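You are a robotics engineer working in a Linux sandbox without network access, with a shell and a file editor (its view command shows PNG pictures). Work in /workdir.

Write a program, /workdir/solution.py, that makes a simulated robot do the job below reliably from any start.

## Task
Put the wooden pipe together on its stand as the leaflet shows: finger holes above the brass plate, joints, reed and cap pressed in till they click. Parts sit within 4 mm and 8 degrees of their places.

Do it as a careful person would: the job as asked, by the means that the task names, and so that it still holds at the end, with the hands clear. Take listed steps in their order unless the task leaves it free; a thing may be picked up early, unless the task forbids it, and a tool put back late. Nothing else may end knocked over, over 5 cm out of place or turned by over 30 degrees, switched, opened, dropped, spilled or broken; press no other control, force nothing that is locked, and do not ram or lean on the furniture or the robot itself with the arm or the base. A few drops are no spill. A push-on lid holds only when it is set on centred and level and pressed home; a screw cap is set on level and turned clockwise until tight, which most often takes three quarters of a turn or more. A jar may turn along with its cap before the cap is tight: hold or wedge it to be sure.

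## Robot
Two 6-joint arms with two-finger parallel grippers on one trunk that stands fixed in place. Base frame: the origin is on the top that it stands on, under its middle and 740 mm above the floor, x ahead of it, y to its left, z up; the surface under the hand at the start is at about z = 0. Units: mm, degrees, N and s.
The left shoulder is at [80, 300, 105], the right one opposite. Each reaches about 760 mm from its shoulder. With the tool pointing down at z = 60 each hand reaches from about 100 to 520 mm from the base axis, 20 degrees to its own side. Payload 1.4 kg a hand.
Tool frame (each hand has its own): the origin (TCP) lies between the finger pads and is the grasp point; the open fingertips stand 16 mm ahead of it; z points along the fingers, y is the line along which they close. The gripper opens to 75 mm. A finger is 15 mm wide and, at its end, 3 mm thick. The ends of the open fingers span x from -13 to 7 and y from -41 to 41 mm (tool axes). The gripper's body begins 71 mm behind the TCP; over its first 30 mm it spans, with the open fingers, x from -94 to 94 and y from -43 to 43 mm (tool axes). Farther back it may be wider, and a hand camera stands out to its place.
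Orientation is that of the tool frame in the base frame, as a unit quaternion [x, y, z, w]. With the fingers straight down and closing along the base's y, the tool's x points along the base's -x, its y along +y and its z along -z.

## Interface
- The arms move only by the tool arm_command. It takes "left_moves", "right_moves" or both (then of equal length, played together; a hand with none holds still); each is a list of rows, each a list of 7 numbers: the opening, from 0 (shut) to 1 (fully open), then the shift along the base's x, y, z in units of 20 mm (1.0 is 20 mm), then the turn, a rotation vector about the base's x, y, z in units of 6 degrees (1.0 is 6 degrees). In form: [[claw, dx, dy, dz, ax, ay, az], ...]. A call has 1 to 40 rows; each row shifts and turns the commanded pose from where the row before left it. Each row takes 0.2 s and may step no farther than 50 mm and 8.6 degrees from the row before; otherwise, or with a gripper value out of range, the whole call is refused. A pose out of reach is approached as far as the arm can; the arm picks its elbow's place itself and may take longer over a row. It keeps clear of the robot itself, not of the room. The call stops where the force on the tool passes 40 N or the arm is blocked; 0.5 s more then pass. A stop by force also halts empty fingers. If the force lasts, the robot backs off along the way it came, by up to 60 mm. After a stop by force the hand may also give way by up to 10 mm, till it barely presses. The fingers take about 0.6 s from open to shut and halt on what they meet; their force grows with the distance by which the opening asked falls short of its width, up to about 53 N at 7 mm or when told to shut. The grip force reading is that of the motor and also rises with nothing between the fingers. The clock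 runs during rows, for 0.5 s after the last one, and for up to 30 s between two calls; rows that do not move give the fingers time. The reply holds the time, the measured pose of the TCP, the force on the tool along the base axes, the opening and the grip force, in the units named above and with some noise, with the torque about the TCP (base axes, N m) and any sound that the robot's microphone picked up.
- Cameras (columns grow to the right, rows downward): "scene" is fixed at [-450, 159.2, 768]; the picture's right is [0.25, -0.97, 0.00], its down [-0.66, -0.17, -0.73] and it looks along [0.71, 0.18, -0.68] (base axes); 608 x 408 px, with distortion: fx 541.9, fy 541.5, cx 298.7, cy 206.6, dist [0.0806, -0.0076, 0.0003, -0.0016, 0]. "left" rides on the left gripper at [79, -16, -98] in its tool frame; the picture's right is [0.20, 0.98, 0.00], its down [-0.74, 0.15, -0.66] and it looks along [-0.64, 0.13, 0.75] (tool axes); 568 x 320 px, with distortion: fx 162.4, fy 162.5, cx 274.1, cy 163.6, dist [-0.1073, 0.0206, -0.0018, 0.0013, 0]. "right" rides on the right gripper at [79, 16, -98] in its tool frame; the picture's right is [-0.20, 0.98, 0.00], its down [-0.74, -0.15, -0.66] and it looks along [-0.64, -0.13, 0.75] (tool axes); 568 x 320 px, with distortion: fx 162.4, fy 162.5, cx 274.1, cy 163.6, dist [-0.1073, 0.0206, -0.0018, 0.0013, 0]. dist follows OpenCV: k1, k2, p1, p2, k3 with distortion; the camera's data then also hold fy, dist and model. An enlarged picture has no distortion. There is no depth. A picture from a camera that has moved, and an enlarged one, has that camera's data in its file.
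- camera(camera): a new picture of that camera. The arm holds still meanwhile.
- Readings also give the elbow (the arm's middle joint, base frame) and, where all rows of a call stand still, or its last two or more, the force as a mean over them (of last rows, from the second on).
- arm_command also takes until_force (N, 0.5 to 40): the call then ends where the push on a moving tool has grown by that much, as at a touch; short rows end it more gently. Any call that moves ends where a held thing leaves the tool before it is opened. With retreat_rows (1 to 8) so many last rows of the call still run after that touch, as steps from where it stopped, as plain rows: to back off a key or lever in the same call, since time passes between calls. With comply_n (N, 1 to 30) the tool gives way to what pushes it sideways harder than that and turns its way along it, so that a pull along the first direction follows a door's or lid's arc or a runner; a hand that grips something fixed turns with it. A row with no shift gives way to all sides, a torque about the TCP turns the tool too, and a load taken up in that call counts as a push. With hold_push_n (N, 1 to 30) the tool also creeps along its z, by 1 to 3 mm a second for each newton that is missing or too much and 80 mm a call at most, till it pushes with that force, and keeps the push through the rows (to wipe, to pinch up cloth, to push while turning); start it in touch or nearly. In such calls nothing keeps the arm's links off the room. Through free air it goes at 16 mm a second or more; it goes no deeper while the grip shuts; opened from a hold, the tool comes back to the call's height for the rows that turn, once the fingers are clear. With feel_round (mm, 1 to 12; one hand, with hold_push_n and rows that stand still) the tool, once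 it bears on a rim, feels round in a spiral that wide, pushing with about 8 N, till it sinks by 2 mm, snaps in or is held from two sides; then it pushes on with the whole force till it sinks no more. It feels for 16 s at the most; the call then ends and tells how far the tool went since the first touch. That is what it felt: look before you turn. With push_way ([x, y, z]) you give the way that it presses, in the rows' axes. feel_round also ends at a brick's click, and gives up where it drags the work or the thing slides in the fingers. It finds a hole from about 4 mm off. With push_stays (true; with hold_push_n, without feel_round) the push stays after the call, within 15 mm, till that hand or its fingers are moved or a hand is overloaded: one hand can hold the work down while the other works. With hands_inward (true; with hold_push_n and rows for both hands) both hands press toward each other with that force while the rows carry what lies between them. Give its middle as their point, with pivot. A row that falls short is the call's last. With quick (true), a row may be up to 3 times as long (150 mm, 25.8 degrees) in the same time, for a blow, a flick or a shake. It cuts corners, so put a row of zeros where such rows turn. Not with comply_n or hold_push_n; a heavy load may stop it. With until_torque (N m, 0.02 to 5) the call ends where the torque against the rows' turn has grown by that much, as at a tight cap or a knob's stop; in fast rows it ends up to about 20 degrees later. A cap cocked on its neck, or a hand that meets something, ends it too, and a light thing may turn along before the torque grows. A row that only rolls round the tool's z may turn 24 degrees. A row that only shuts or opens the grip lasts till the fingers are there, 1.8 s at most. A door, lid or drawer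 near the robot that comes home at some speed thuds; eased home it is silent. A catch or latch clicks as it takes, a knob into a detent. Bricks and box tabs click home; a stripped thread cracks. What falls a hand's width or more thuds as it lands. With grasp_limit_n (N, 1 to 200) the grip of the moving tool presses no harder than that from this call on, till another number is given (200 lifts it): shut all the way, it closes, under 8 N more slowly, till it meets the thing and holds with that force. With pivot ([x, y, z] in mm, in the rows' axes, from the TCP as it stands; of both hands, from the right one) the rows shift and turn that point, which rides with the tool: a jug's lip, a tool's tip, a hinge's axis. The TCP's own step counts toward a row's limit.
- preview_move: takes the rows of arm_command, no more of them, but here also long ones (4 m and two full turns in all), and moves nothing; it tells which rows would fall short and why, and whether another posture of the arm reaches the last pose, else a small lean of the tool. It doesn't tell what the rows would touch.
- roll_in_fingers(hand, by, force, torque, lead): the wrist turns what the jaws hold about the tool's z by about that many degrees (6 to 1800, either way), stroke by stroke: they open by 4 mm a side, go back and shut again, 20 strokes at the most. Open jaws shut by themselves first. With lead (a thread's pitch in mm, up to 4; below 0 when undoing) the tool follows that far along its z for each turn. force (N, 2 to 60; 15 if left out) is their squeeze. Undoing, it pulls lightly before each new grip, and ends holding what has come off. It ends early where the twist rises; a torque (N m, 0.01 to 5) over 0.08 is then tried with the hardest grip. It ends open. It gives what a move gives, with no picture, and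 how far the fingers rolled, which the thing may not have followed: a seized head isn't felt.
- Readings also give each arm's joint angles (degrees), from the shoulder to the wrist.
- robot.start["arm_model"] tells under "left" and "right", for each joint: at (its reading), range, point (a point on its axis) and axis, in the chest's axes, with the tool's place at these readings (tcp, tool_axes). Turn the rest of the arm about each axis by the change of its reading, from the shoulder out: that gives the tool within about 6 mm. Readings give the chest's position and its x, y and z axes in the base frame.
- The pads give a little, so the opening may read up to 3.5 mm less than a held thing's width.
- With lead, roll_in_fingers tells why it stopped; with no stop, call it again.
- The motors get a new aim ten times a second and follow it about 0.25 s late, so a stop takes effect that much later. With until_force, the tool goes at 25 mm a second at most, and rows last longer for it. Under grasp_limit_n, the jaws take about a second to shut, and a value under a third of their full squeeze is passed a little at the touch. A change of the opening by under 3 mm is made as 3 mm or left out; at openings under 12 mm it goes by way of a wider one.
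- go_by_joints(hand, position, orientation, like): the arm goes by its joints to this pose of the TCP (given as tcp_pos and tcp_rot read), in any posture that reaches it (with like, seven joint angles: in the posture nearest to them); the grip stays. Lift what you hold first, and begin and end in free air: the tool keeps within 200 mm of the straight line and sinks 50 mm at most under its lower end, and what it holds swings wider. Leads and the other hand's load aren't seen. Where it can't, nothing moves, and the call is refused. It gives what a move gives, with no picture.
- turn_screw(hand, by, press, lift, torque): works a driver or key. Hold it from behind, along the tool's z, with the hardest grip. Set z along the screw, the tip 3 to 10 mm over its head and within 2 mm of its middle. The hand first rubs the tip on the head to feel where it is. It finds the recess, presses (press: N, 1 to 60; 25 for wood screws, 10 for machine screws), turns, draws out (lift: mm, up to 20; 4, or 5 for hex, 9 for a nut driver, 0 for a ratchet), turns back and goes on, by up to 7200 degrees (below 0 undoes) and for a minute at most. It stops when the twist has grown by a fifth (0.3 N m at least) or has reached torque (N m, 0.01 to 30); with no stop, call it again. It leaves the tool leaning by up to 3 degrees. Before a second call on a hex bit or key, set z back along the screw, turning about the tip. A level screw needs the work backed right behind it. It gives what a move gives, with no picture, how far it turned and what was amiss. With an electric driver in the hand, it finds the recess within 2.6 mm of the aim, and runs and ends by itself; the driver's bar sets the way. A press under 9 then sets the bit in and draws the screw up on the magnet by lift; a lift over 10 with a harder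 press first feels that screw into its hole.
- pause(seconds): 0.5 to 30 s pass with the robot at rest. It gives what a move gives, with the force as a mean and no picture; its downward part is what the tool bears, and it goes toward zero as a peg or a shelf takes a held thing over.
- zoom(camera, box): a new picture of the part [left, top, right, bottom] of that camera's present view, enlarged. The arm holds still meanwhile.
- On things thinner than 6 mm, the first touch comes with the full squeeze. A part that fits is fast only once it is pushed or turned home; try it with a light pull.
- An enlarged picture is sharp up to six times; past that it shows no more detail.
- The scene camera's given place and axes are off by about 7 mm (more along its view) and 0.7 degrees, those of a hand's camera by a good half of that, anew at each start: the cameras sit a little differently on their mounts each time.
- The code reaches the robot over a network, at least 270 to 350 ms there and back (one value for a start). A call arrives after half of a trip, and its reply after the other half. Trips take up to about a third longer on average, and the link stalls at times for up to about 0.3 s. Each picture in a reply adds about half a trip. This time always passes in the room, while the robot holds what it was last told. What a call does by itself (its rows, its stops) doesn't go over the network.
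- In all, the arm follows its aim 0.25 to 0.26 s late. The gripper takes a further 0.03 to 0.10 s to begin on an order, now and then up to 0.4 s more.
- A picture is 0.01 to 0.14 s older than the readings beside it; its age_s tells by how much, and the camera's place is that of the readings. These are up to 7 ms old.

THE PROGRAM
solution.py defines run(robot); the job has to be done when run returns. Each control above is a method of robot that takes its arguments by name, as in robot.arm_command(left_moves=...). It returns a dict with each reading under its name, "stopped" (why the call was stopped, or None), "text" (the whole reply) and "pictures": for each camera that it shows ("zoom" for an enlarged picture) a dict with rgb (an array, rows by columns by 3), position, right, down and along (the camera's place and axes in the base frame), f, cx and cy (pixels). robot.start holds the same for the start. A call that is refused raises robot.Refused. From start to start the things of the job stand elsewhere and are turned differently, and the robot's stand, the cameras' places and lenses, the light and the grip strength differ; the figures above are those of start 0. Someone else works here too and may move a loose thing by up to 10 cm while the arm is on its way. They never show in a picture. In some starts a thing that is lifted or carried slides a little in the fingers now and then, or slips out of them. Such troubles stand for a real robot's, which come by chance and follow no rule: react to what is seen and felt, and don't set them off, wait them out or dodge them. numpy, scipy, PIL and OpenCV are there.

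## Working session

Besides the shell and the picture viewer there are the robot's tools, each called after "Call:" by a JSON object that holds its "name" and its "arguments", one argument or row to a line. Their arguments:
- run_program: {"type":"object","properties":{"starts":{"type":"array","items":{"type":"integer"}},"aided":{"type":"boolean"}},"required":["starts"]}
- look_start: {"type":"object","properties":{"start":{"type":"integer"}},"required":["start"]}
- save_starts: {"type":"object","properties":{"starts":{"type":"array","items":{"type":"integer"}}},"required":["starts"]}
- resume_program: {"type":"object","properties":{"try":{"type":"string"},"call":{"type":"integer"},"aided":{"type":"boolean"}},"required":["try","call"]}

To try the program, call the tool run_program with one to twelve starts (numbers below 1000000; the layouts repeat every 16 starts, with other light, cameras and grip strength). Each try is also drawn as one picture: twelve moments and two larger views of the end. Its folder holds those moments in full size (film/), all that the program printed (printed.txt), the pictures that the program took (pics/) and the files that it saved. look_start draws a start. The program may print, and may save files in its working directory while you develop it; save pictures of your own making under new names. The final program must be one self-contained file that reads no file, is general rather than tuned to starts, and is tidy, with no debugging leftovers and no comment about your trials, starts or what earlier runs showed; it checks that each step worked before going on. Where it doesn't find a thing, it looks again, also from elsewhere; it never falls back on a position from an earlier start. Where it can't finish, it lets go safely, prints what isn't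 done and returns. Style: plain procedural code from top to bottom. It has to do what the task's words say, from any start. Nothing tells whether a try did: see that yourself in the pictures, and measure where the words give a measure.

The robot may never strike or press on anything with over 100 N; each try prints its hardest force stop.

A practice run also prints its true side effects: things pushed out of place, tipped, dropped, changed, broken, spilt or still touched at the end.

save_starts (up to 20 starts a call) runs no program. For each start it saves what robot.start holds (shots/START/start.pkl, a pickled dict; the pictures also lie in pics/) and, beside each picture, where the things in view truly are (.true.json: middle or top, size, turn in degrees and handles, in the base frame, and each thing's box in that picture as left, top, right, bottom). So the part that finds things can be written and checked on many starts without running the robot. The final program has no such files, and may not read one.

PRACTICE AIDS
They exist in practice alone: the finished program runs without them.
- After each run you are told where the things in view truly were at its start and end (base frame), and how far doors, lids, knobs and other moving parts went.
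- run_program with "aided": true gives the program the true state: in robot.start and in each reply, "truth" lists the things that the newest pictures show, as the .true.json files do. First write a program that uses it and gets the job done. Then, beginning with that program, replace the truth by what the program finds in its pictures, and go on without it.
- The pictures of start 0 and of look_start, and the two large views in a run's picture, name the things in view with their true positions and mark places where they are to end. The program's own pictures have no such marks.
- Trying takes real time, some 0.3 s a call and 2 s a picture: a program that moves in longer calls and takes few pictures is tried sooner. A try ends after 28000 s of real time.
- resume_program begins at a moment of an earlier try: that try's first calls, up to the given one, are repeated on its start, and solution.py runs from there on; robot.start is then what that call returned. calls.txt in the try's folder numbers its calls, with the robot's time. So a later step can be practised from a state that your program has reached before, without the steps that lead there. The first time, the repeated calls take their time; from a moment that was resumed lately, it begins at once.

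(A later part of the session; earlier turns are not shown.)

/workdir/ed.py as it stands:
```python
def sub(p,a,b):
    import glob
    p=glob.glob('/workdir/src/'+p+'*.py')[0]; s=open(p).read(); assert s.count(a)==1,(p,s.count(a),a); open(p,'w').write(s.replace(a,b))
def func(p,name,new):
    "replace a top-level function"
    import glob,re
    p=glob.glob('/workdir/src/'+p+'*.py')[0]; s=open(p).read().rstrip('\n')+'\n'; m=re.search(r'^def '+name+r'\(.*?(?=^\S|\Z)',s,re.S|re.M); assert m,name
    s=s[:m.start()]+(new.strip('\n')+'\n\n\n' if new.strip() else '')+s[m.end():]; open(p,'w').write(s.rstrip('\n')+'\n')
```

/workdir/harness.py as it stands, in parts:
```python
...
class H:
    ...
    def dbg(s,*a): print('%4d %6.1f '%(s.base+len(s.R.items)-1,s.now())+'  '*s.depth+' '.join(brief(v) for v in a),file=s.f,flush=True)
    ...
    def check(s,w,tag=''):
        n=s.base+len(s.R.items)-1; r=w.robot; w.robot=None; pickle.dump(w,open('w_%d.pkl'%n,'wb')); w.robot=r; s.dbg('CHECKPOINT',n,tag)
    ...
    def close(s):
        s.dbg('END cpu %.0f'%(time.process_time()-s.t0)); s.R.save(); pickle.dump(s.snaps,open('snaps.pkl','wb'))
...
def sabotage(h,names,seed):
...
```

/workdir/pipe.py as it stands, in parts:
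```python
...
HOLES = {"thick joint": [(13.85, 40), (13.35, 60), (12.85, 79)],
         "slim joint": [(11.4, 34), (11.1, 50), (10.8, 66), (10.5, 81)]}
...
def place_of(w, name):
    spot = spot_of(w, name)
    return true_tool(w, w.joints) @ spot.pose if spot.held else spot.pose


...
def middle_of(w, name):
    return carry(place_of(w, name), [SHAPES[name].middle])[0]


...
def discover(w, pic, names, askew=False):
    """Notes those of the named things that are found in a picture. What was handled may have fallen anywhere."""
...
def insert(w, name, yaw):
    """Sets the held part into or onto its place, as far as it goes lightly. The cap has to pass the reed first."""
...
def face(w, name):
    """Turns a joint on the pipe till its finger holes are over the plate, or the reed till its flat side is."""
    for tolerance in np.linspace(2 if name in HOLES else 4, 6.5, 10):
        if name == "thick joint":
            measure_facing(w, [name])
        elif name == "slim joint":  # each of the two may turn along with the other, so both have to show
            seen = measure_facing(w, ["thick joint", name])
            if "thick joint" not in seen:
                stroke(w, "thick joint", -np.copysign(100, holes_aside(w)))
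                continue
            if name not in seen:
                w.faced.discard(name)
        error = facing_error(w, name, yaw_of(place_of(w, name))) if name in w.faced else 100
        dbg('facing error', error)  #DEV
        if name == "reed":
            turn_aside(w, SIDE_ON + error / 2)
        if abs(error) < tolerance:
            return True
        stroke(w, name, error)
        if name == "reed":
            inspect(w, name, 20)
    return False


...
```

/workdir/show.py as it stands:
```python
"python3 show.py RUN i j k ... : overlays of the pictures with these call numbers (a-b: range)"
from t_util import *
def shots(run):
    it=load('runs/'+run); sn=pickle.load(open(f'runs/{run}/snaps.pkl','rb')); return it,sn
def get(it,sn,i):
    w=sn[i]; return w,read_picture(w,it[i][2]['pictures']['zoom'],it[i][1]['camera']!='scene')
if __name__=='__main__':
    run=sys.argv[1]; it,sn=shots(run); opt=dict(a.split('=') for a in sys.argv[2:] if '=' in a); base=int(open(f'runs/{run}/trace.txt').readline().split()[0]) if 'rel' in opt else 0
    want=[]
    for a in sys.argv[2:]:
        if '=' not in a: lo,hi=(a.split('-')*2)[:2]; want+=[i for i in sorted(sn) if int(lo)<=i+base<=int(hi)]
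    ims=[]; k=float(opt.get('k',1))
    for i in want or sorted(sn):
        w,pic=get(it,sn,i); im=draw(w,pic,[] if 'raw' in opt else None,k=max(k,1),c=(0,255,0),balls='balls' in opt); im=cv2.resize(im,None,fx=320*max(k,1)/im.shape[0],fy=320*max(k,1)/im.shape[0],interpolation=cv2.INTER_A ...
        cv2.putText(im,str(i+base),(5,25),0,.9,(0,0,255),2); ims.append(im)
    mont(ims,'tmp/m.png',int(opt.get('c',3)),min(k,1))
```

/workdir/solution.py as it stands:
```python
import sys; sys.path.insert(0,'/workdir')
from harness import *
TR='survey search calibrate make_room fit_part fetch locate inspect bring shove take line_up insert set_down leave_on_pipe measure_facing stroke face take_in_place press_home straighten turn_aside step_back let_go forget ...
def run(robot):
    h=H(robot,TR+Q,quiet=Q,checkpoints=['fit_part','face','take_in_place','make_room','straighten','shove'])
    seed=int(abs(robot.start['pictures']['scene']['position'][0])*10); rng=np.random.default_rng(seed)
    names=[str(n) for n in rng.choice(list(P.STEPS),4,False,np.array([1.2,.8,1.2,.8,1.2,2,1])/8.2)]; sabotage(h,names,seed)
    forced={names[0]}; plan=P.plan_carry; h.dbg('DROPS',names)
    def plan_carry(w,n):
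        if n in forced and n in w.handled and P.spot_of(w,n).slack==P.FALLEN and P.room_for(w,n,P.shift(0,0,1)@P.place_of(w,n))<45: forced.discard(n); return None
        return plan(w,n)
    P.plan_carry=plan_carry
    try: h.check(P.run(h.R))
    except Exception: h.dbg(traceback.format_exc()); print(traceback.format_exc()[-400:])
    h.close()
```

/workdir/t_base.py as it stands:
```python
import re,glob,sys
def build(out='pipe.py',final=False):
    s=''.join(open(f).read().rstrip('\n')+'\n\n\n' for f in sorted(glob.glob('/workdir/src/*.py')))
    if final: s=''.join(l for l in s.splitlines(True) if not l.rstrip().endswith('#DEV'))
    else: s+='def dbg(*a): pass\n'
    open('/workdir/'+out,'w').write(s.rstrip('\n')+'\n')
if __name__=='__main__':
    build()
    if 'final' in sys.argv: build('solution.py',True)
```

```bash
cd /workdir && cat > tmp/e7.py <<'EOF'
import sys,re,glob; sys.path.insert(0,'/workdir')
from ed import *
sub('m_','''    for tolerance in np.linspace(2 if name in HOLES else 4, 6.5, 10):
''','''    for tolerance in (2 if name in HOLES else 4) + np.r_[np.zeros(7), 1, 2, 3]:
''')
EOF
python3 tmp/e7.py && python3 t_base.py && cat > t_dis.py <<'EOF'
from show import *
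import pipe,copy
for run,name,lo,hi in [('026_start50','slim joint',568,615),('026_start53','slim joint',475,534),('026_start55','slim joint',470,503),('026_start48','bell',105,125),('026_start59','thick joint',220,260)]:
    it,sn=shots(run); out=[]
    for i in sorted(sn):
        if lo<=i<=hi and it[i][1]['box'][2]-it[i][1]['box'][0]>300:
            w,pic=get(it,sn,i); w.things.pop(name,None); w.handled=set(w.handled)|{name}; w.lost=dict(w.lost); e=w.errors
            pipe.adjust=lambda w:None
            discover(w,pic,[name],True)
            if name in w.things: T=place_of(w,name); out.append('%d %s t%.0f'%(i,middle_of(w,name).round(),np.degrees(np.arccos(min(1,T[2,2])))))
            else: out.append('%d -'%i)
    print(run,*out,sep=' | ')
EOF
OMP_NUM_THREADS=1 python3 t_dis.py
```

```text
026_start50 | 576 - | 579 [ 350.0  215.0   54.0] t0 | 582 - | 585 - | 588 [ 349.0  216.0   54.0] t0 | 591 - | 594 - | 597 - | 600 - | 603 - | 606 - | 615 [ 350.0  217.0   54.0] t0
026_start53 | 492 [ 288.0 -441.0   76.0] t0 | 495 [ 286.0 -442.0   76.0] t0 | 498 - | 501 [ 287.0 -441.0   76.0] t0 | 504 - | 507 - | 510 [ 510.0 -247.0   48.0] t139 | 513 [ 287.0 -439.0   76.0] t0 | 516 - | 519 [ 288.0 -441.0   76.0] t0 | 531 -
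026_start55 | 473 - | 479 [ 459.0 -287.0   54.0] t0 | 482 [ 458.0 -288.0   54.0] t0 | 485 [ 458.0 -287.0   54.0] t0 | 500 - | 503 [ 459.0 -289.0   54.0] t0
026_start48 | 107 [ 439.0  400.0   42.0] t22 | 110 [ 438.0  399.0   42.0] t23 | 113 - | 116 [ 438.0  403.0   40.0] t23 | 119 [ 438.0  401.0   42.0] t23 | 122 - | 125 -
026_start59 | 231 - | 234 [ 418.0 -266.0   44.0] t79 | 237 - | 240 - | 243 - | 246 - | 249 [ 417.0 -267.0   46.0] t80 | 252 - | 255 - | 258 [ 417.0 -265.0   45.0] t79
```

```bash
cd /workdir && cp -r src tmp/src_027 && cat > tmp/sol_light.py <<'EOF'
import sys; sys.path.insert(0,'/workdir')
from harness import *
TR='survey search calibrate make_room fit_part fetch locate inspect bring shove take line_up insert set_down leave_on_pipe measure_facing stroke face take_in_place press_home straighten turn_aside step_back let_go forget'.split(); Q='go_look travel observe'.split()
def run(robot):
    h=H(robot,TR+Q,quiet=Q,checkpoints=['fit_part','face','take_in_place','make_room','straighten','shove'])
    seed=int(abs(robot.start['pictures']['scene']['position'][0])*10)
    names=[['reed'],['reed'],['slim joint'],['bell','reed'],[],[]][seed%6]; sabotage(h,names,seed); h.dbg('DROPS',names)
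    try: h.check(P.run(h.R))
    except Exception: h.dbg(traceback.format_exc()); print(traceback.format_exc()[-400:])
    h.close()
EOF
cp tmp/sol_light.py solution.py
```

```text
(no output)
```

Call:
{"name": "run_program", "arguments": {
  "starts": [60,61,62,63,64,65,66,67,68,69,70,71],
  "aided": true
}}

```text
start 60: the program ran to its end; ended at 988 s after 686 calls; force stops 0; side effects: none; picture: runs/027_start60/film.png
truly, at the start (base frame, mm): pipe stand middle [302.0, 512.0, 34.0], turned 35.0 degrees; pipe bell middle [543.0, 454.0, 32.0], turned -10.0 degrees; wide ferrule middle [211.0, 362.0, 6.0], turned -91.0 degrees; narrow ferrule middle [218.0, 439.0, 6.0], turned -131.0 degrees; thick pipe joint middle [331.0, 294.0, 15.0], turned 117.0 degrees; slim pipe joint middle [202.0, 89.0, 61.0], turned -140.0 degrees; cane reed middle [186.0, 33.0, 33.0], turned -105.0 degrees; reed cap middle [64.0, 138.0, 12.0], turned -115.0 degrees; joint rack middle [202.0, 89.0, 12.0], turned -105.0 degrees
truly, at the end (base frame, mm): pipe stand middle [302.0, 512.0, 34.0], turned 35.0 degrees; pipe bell middle [301.0, 511.0, 56.0], turned 158.0 degrees; wide ferrule middle [302.0, 511.0, 82.0], turned 49.0 degrees; narrow ferrule middle [301.0, 511.0, 172.0], turned -76.0 degrees; thick pipe joint middle [301.0, 511.0, 125.0], turned 34.0 degrees; slim pipe joint middle [301.0, 511.0, 215.0], turned 34.0 degrees; reed cap middle [300.0, 510.0, 283.0], turned -128.0 degrees; leaflet middle [592.0, 162.0, 133.0], turned -149.0 degrees; joint rack middle [202.0, 89.0, 12.0], turned -105.0 degrees
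The pipe is together.

start 61: the program ran to its end; ended at 1039 s after 705 calls; force stops 0; side effects: none; picture: runs/027_start61/film.png
truly, at the start (base frame, mm): pipe stand middle [239.0, -344.0, 34.0], turned -33.0 degrees; pipe bell middle [148.0, -59.0, 32.0], turned 134.0 degrees; wide ferrule middle [172.0, -143.0, 6.0], turned 162.0 degrees; narrow ferrule middle [132.0, -419.0, 6.0], turned 96.0 degrees; thick pipe joint middle [395.0, -313.0, 15.0], turned -12.0 degrees; slim pipe joint middle [531.0, -512.0, 61.0], turned -90.0 degrees; cane reed middle [564.0, -560.0, 33.0], turned -55.0 degrees; reed cap middle [386.0, -612.0, 12.0], turned 38.0 degrees; leaflet middle [470.0, -91.0, 133.0], turned -54.0 degrees; joint rack middle [531.0, -512.0, 12.0], turned -55.0 degrees
truly, at the end (base frame, mm): pipe stand middle [275.0, -355.0, 34.0], turned -33.0 degrees; pipe bell middle [274.0, -355.0, 56.0], turned 51.0 degrees; wide ferrule middle [274.0, -356.0, 82.0], turned 112.0 degrees; narrow ferrule middle [274.0, -355.0, 172.0], turned 99.0 degrees; thick pipe joint middle [274.0, -355.0, 125.0], turned -32.0 degrees; slim pipe joint middle [274.0, -355.0, 215.0], turned -35.0 degrees; reed cap middle [274.0, -355.0, 283.0], turned 164.0 degrees; joint rack middle [532.0, -511.0, 12.0], turned -54.0 degrees; leaflet middle [470.0, -91.0, 133.0], turned -54.0 degrees
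The pipe is together.

start 62: the program ran to its end; ended at 1260 s after 909 calls; force stops 0; side effects: none; picture: runs/027_start62/film.png
truly, at the start (base frame, mm): pipe stand middle [277.0, -123.0, 34.0], turned 94.0 degrees; pipe bell middle [94.0, -68.0, 32.0], turned -125.0 degrees; wide ferrule middle [251.0, -316.0, 6.0], turned -153.0 degrees; narrow ferrule middle [141.0, -241.0, 6.0], turned 40.0 degrees; thick pipe joint middle [371.0, -267.0, 15.0], turned 102.0 degrees; slim pipe joint middle [266.0, -487.0, 61.0], turned -96.0 degrees; cane reed middle [295.0, -537.0, 33.0], turned -61.0 degrees; reed cap middle [194.0, -222.0, 12.0], turned 139.0 degrees; joint rack middle [266.0, -487.0, 12.0], turned -61.0 degrees; leaflet middle [476.0, -16.0, 133.0], turned -46.0 degrees
truly, at the end (base frame, mm): pipe stand middle [305.0, -171.0, 34.0], turned 93.0 degrees; pipe bell middle [304.0, -171.0, 56.0], turned 47.0 degrees; wide ferrule middle [304.0, -172.0, 82.0], turned 100.0 degrees; narrow ferrule middle [303.0, -172.0, 172.0], turned 78.0 degrees; thick pipe joint middle [304.0, -171.0, 125.0], turned 93.0 degrees; slim pipe joint middle [304.0, -172.0, 215.0], turned 94.0 degrees; reed cap middle [304.0, -173.0, 283.0], turned -169.0 degrees; leaflet middle [476.0, -16.0, 133.0], turned -46.0 degrees; joint rack middle [268.0, -486.0, 12.0], turned -60.0 degrees
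The narrow ferrule slipped out of the fingers.
The pipe is together.

start 63: the program ran to its end; ended at 1323 s after 950 calls; force stops 0; side effects: none; picture: runs/027_start63/film.png
truly, at the start (base frame, mm): pipe stand middle [380.0, -294.0, 34.0], turned 4.0 degrees; pipe bell middle [273.0, -69.0, 32.0], turned -86.0 degrees; wide ferrule middle [191.0, -181.0, 6.0], turned -36.0 degrees; narrow ferrule middle [163.0, -245.0, 6.0], turned -36.0 degrees; thick pipe joint middle [402.0, -611.0, 15.0], turned 13.0 degrees; slim pipe joint middle [497.0, -447.0, 61.0], turned -99.0 degrees; cane reed middle [522.0, -500.0, 33.0], turned -64.0 degrees; reed cap middle [289.0, -491.0, 12.0], turned 64.0 degrees; joint rack middle [497.0, -447.0, 12.0], turned -64.0 degrees
truly, at the end (base frame, mm): pipe stand middle [380.0, -294.0, 34.0], turned 4.0 degrees; pipe bell middle [379.0, -294.0, 56.0], turned -42.0 degrees; wide ferrule middle [379.0, -295.0, 82.0], turned 18.0 degrees; narrow ferrule middle [380.0, -294.0, 172.0], turned -105.0 degrees; thick pipe joint middle [379.0, -294.0, 125.0], turned 3.0 degrees; slim pipe joint middle [379.0, -294.0, 215.0], turned 3.0 degrees; reed cap middle [379.0, -294.0, 283.0], turned 178.0 degrees; joint rack middle [497.0, -448.0, 12.0], turned -64.0 degrees
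The slim joint slipped out of the fingers.
The pipe is together.

start 64: the program ran to its end; ended at 358 s after 95 calls; force stops 0; side effects: none; picture: runs/027_start64/film.png
truly, at the start (base frame, mm): pipe stand middle [430.0, 289.0, 34.0], turned 40.0 degrees; pipe bell middle [302.0, 468.0, 32.0], turned -152.0 degrees; wide ferrule middle [255.0, 394.0, 6.0], turned -4.0 degrees; narrow ferrule middle [210.0, 272.0, 6.0], turned 60.0 degrees; thick pipe joint middle [327.0, 345.0, 15.0], turned -47.0 degrees; slim pipe joint middle [88.0, 158.0, 61.0], turned 173.0 degrees; cane reed middle [37.0, 131.0, 33.0], turned -152.0 degrees; reed cap middle [310.0, 110.0, 12.0], turned -37.0 degrees; leaflet middle [549.0, 69.0, 133.0], turned -137.0 degrees; joint rack middle [88.0, 158.0, 12.0], turned -152.0 degrees
truly, at the end (base frame, mm): pipe stand middle [430.0, 289.0, 34.0], turned 40.0 degrees; pipe bell middle [302.0, 468.0, 32.0], turned -152.0 degrees; wide ferrule middle [255.0, 394.0, 6.0], turned -4.0 degrees; narrow ferrule middle [210.0, 272.0, 6.0], turned 60.0 degrees; thick pipe joint middle [327.0, 345.0, 15.0], turned -47.0 degrees; slim pipe joint middle [88.0, 158.0, 61.0], turned 173.0 degrees; reed cap middle [310.0, 110.0, 12.0], turned -37.0 degrees; leaflet middle [549.0, 69.0, 133.0], turned -137.0 degrees
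Not done: bell, wide ferrule, thick joint, narrow ferrule, slim joint, reed, cap.

start 65: the program ran to its end; ended at 159 s after 84 calls; force stops 0; side effects: bb bell is still touched; picture: runs/027_start65/film.png
truly, at the start (base frame, mm): pipe stand middle [402.0, 575.0, 34.0], turned 90.0 degrees; pipe bell middle [368.0, 230.0, 32.0], turned -168.0 degrees; wide ferrule middle [572.0, 417.0, 6.0], turned 179.0 degrees; narrow ferrule middle [145.0, 347.0, 6.0], turned -37.0 degrees; thick pipe joint middle [236.0, 436.0, 15.0], turned 35.0 degrees; slim pipe joint middle [138.0, 113.0, 61.0], turned -147.0 degrees; reed cap middle [237.0, 293.0, 12.0], turned -134.0 degrees; leaflet middle [524.0, 63.0, 133.0], turned -138.0 degrees; joint rack middle [138.0, 113.0, 12.0], turned -112.0 degrees
truly, at the end (base frame, mm): pipe stand middle [402.0, 575.0, 34.0], turned 90.0 degrees; pipe bell middle [365.0, 231.0, 46.0], turned -172.0 degrees; wide ferrule middle [572.0, 417.0, 6.0], turned 179.0 degrees; narrow ferrule middle [145.0, 347.0, 6.0], turned -37.0 degrees; thick pipe joint middle [236.0, 436.0, 15.0], turned 35.0 degrees; slim pipe joint middle [138.0, 113.0, 61.0], turned -147.0 degrees; reed cap middle [237.0, 293.0, 12.0], turned -134.0 degrees; leaflet middle [524.0, 63.0, 133.0], turned -138.0 degrees; joint rack middle [138.0, 113.0, 12.0], turned -112.0 degrees

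    try: r=f(*a,**k)
           ~^^^^^^^^
  File "/workdir/pipe.py", line 1766, in bring
    if in_hand(w, name):
       ~~~~~~~^^^^^^^^^
  File "/workdir/pipe.py", line 1507, in in_hand
    note(w, name, guesses[fits.index(best)], IN_HAND, held=True)
                          ~~~~~~~~~~^^^^^^
ValueError: The truth value of an array with more than one element is ambiguous. Use a.any() or a.all()

start 66: the program ran to its end; ended at 1404 s after 942 calls; force stops 0; side effects: none; picture: runs/027_start66/film.png
truly, at the start (base frame, mm): pipe stand middle [388.0, 554.0, 34.0], turned 116.0 degrees; pipe bell middle [550.0, 459.0, 32.0], turned -20.0 degrees; wide ferrule middle [571.0, 596.0, 6.0], turned -138.0 degrees; narrow ferrule middle [312.0, 202.0, 6.0], turned -99.0 degrees; thick pipe joint middle [290.0, 420.0, 15.0], turned -110.0 degrees; slim pipe joint middle [135.0, 110.0, 61.0], turned -179.0 degrees; cane reed middle [88.0, 76.0, 33.0], turned -144.0 degrees; reed cap middle [223.0, 392.0, 12.0], turned -126.0 degrees; leaflet middle [453.0, 61.0, 133.0], turned -124.0 degrees; joint rack middle [135.0, 110.0, 12.0], turned -144.0 degrees
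truly, at the end (base frame, mm): pipe stand middle [388.0, 554.0, 34.0], turned 116.0 degrees; pipe bell middle [388.0, 554.0, 56.0], turned 8.0 degrees; wide ferrule middle [389.0, 554.0, 82.0], turned -142.0 degrees; narrow ferrule middle [388.0, 555.0, 172.0], turned -40.0 degrees; thick pipe joint middle [388.0, 554.0, 125.0], turned 116.0 degrees; slim pipe joint middle [388.0, 554.0, 215.0], turned 117.0 degrees; reed cap middle [389.0, 554.0, 283.0], turned -125.0 degrees; leaflet middle [453.0, 61.0, 133.0], turned -124.0 degrees; joint rack middle [135.0, 110.0, 12.0], turned -144.0 degrees
The reed slipped out of the fingers.
The pipe is together.

start 67: the program ran to its end; ended at 1386 s after 933 calls; force stops 0; side effects: none; picture: runs/027_start67/film.png
truly, at the start (base frame, mm): pipe stand middle [228.0, -342.0, 34.0], turned 116.0 degrees; pipe bell middle [317.0, -223.0, 32.0], turned 18.0 degrees; wide ferrule middle [65.0, -137.0, 6.0], turned -154.0 degrees; narrow ferrule middle [71.0, 48.0, 6.0], turned -19.0 degrees; thick pipe joint middle [372.0, -577.0, 15.0], turned -137.0 degrees; slim pipe joint middle [448.0, -406.0, 61.0], turned -43.0 degrees; cane reed middle [506.0, -414.0, 33.0], turned -8.0 degrees; reed cap middle [204.0, -181.0, 12.0], turned 30.0 degrees; leaflet middle [415.0, -14.0, 133.0], turned -34.0 degrees; joint rack middle [448.0, -406.0, 12.0], turned -8.0 degrees
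truly, at the end (base frame, mm): pipe stand middle [256.0, -386.0, 34.0], turned 116.0 degrees; slim pipe joint middle [256.0, -387.0, 215.0], turned 115.0 degrees; reed cap middle [256.0, -387.0, 283.0], turned 139.0 degrees; leaflet middle [415.0, -14.0, 133.0], turned -34.0 degrees; joint rack middle [449.0, -407.0, 12.0], turned -9.0 degrees
The pipe is together.

start 68: the program ran to its end; ended at 942 s after 633 calls; force stops 0; side effects: none; picture: runs/027_start68/film.png
truly, at the start (base frame, mm): pipe stand middle [260.0, 452.0, 34.0], turned -48.0 degrees; pipe bell middle [394.0, 618.0, 32.0], turned -116.0 degrees; wide ferrule middle [495.0, 403.0, 6.0], turned 13.0 degrees; narrow ferrule middle [391.0, 466.0, 6.0], turned 112.0 degrees; thick pipe joint middle [302.0, 248.0, 15.0], turned 131.0 degrees; slim pipe joint middle [156.0, 201.0, 61.0], turned -134.0 degrees; cane reed middle [147.0, 144.0, 33.0], turned -99.0 degrees; reed cap middle [423.0, 351.0, 12.0], turned 85.0 degrees; joint rack middle [156.0, 201.0, 12.0], turned -99.0 degrees; leaflet middle [540.0, 73.0, 133.0], turned -125.0 degrees
truly, at the end (base frame, mm): pipe stand middle [260.0, 452.0, 34.0], turned -48.0 degrees; pipe bell middle [260.0, 452.0, 56.0], turned -123.0 degrees; wide ferrule middle [259.0, 452.0, 82.0], turned 34.0 degrees; narrow ferrule middle [259.0, 452.0, 172.0], turned 111.0 degrees; thick pipe joint middle [260.0, 452.0, 125.0], turned -49.0 degrees; slim pipe joint middle [260.0, 452.0, 215.0], turned -50.0 degrees; cane reed middle [260.0, 452.0, 277.0], turned -48.0 degrees; reed cap middle [260.0, 452.0, 283.0], turned -124.0 degrees; leaflet middle [540.0, 73.0, 133.0], turned -125.0 degrees; joint rack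 middle [155.0, 201.0, 12.0], turned -99.0 degrees
The pipe is together.

start 69: the program ran to its end; ended at 2418 s after 1400 calls; force stops 0; side effects: none; picture: runs/027_start69/film.png
truly, at the start (base frame, mm): pipe stand middle [222.0, -395.0, 34.0], turned 1.0 degrees; pipe bell middle [367.0, -245.0, 32.0], turned -37.0 degrees; wide ferrule middle [16.0, -134.0, 6.0], turned 84.0 degrees; narrow ferrule middle [260.0, -251.0, 6.0], turned 77.0 degrees; thick pipe joint middle [463.0, -549.0, 15.0], turned 77.0 degrees; slim pipe joint middle [526.0, -494.0, 61.0], turned -77.0 degrees; cane reed middle [569.0, -533.0, 33.0], turned -42.0 degrees; reed cap middle [415.0, -319.0, 12.0], turned 160.0 degrees; joint rack middle [526.0, -494.0, 12.0], turned -42.0 degrees; leaflet middle [499.0, -82.0, 133.0], turned -61.0 degrees
truly, at the end (base frame, mm): pipe stand middle [260.0, -415.0, 34.0], turned 1.0 degrees; pipe bell middle [260.0, -415.0, 56.0], turned -71.0 degrees; wide ferrule middle [260.0, -416.0, 82.0], turned -99.0 degrees; narrow ferrule middle [261.0, -417.0, 172.0], turned -33.0 degrees; thick pipe joint middle [260.0, -416.0, 125.0], turned -3.0 degrees; slim pipe joint middle [262.0, -416.0, 218.0], turned 99.0 degrees; cane reed middle [607.0, -560.0, 5.0], turned 50.0 degrees; reed cap middle [415.0, -319.0, 12.0], turned 160.0 degrees; leaflet middle [535.0, 36.0, 133.0], turned -45.0 degrees; joint rack middle [508.0, -460.0, 12.0], turned -25.0 degrees
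ness.py", line 95, in command
    return cmd(w,postures,*a,**opt)
  File "/workdir/pipe.py", line 1007, in command
    reply = w.robot.arm_command(**{w.hand + "_moves": rows[first:first + 40]}, **options)
  File "/workdir/dev.py", line 14, in f
    if len(s.items)>1400: raise RuntimeError('too many calls')
                          ^^^^^^^^^^^^^^^^^^^^^^^^^^^^^^^^^^^^
RuntimeError: too many calls

start 70: the program ran to its end; ended at 1621 s after 1135 calls; force stops 0; side effects: none; picture: runs/027_start70/film.png
truly, at the start (base frame, mm): pipe stand middle [494.0, -307.0, 34.0], turned 127.0 degrees; pipe bell middle [354.0, -213.0, 32.0], turned 79.0 degrees; wide ferrule middle [138.0, -196.0, 6.0], turned -155.0 degrees; narrow ferrule middle [140.0, -397.0, 6.0], turned -71.0 degrees; thick pipe joint middle [290.0, -64.0, 15.0], turned 61.0 degrees; slim pipe joint middle [375.0, -498.0, 61.0], turned -73.0 degrees; cane reed middle [420.0, -534.0, 33.0], turned -38.0 degrees; reed cap middle [254.0, -294.0, 12.0], turned 126.0 degrees; joint rack middle [375.0, -498.0, 12.0], turned -38.0 degrees; leaflet middle [542.0, -70.0, 133.0], turned -47.0 degrees
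truly, at the end (base frame, mm): pipe stand middle [493.0, -307.0, 34.0], turned 127.0 degrees; pipe bell middle [493.0, -307.0, 56.0], turned 47.0 degrees; wide ferrule middle [493.0, -307.0, 82.0], turned 174.0 degrees; narrow ferrule middle [493.0, -308.0, 172.0], turned -136.0 degrees; thick pipe joint middle [493.0, -307.0, 125.0], turned 131.0 degrees; slim pipe joint middle [493.0, -308.0, 215.0], turned 130.0 degrees; reed cap middle [492.0, -308.0, 283.0], turned 143.0 degrees; joint rack middle [375.0, -500.0, 12.0], turned -39.0 degrees; leaflet middle [542.0, -70.0, 133.0], turned -47.0 degrees
The reed slipped out of the fingers.
The pipe is together.

start 71: the program ran to its end; ended at 1854 s after 1073 calls; force stops 0; side effects: none; picture: runs/027_start71/film.png
truly, at the start (base frame, mm): pipe stand middle [344.0, -194.0, 34.0], turned 119.0 degrees; pipe bell middle [287.0, -377.0, 32.0], turned -31.0 degrees; wide ferrule middle [134.0, -80.0, 6.0], turned -75.0 degrees; narrow ferrule middle [341.0, -525.0, 6.0], turned -126.0 degrees; thick pipe joint middle [189.0, -473.0, 15.0], turned 93.0 degrees; slim pipe joint middle [490.0, -494.0, 61.0], turned -93.0 degrees; reed cap middle [218.0, -261.0, 12.0], turned -92.0 degrees; joint rack middle [490.0, -494.0, 12.0], turned -58.0 degrees; leaflet middle [515.0, -68.0, 133.0], turned -46.0 degrees
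truly, at the end (base frame, mm): pipe stand middle [344.0, -195.0, 34.0], turned 119.0 degrees; pipe bell middle [343.0, -195.0, 56.0], turned -30.0 degrees; wide ferrule middle [343.0, -195.0, 82.0], turned -145.0 degrees; narrow ferrule middle [344.0, -197.0, 172.0], turned -65.0 degrees; thick pipe joint middle [344.0, -196.0, 125.0], turned 122.0 degrees; slim pipe joint middle [346.0, -199.0, 215.0], turned 122.0 degrees; reed cap middle [113.0, -253.0, 12.0], turned -178.0 degrees; leaflet middle [515.0, -68.0, 133.0], turned -46.0 degrees
The bell slipped out of the fingers.
The narrow ferrule slipped out of the fingers.
The slim joint slipped out of the fingers.
The cap slipped out of the fingers.
Not done: cap.
```

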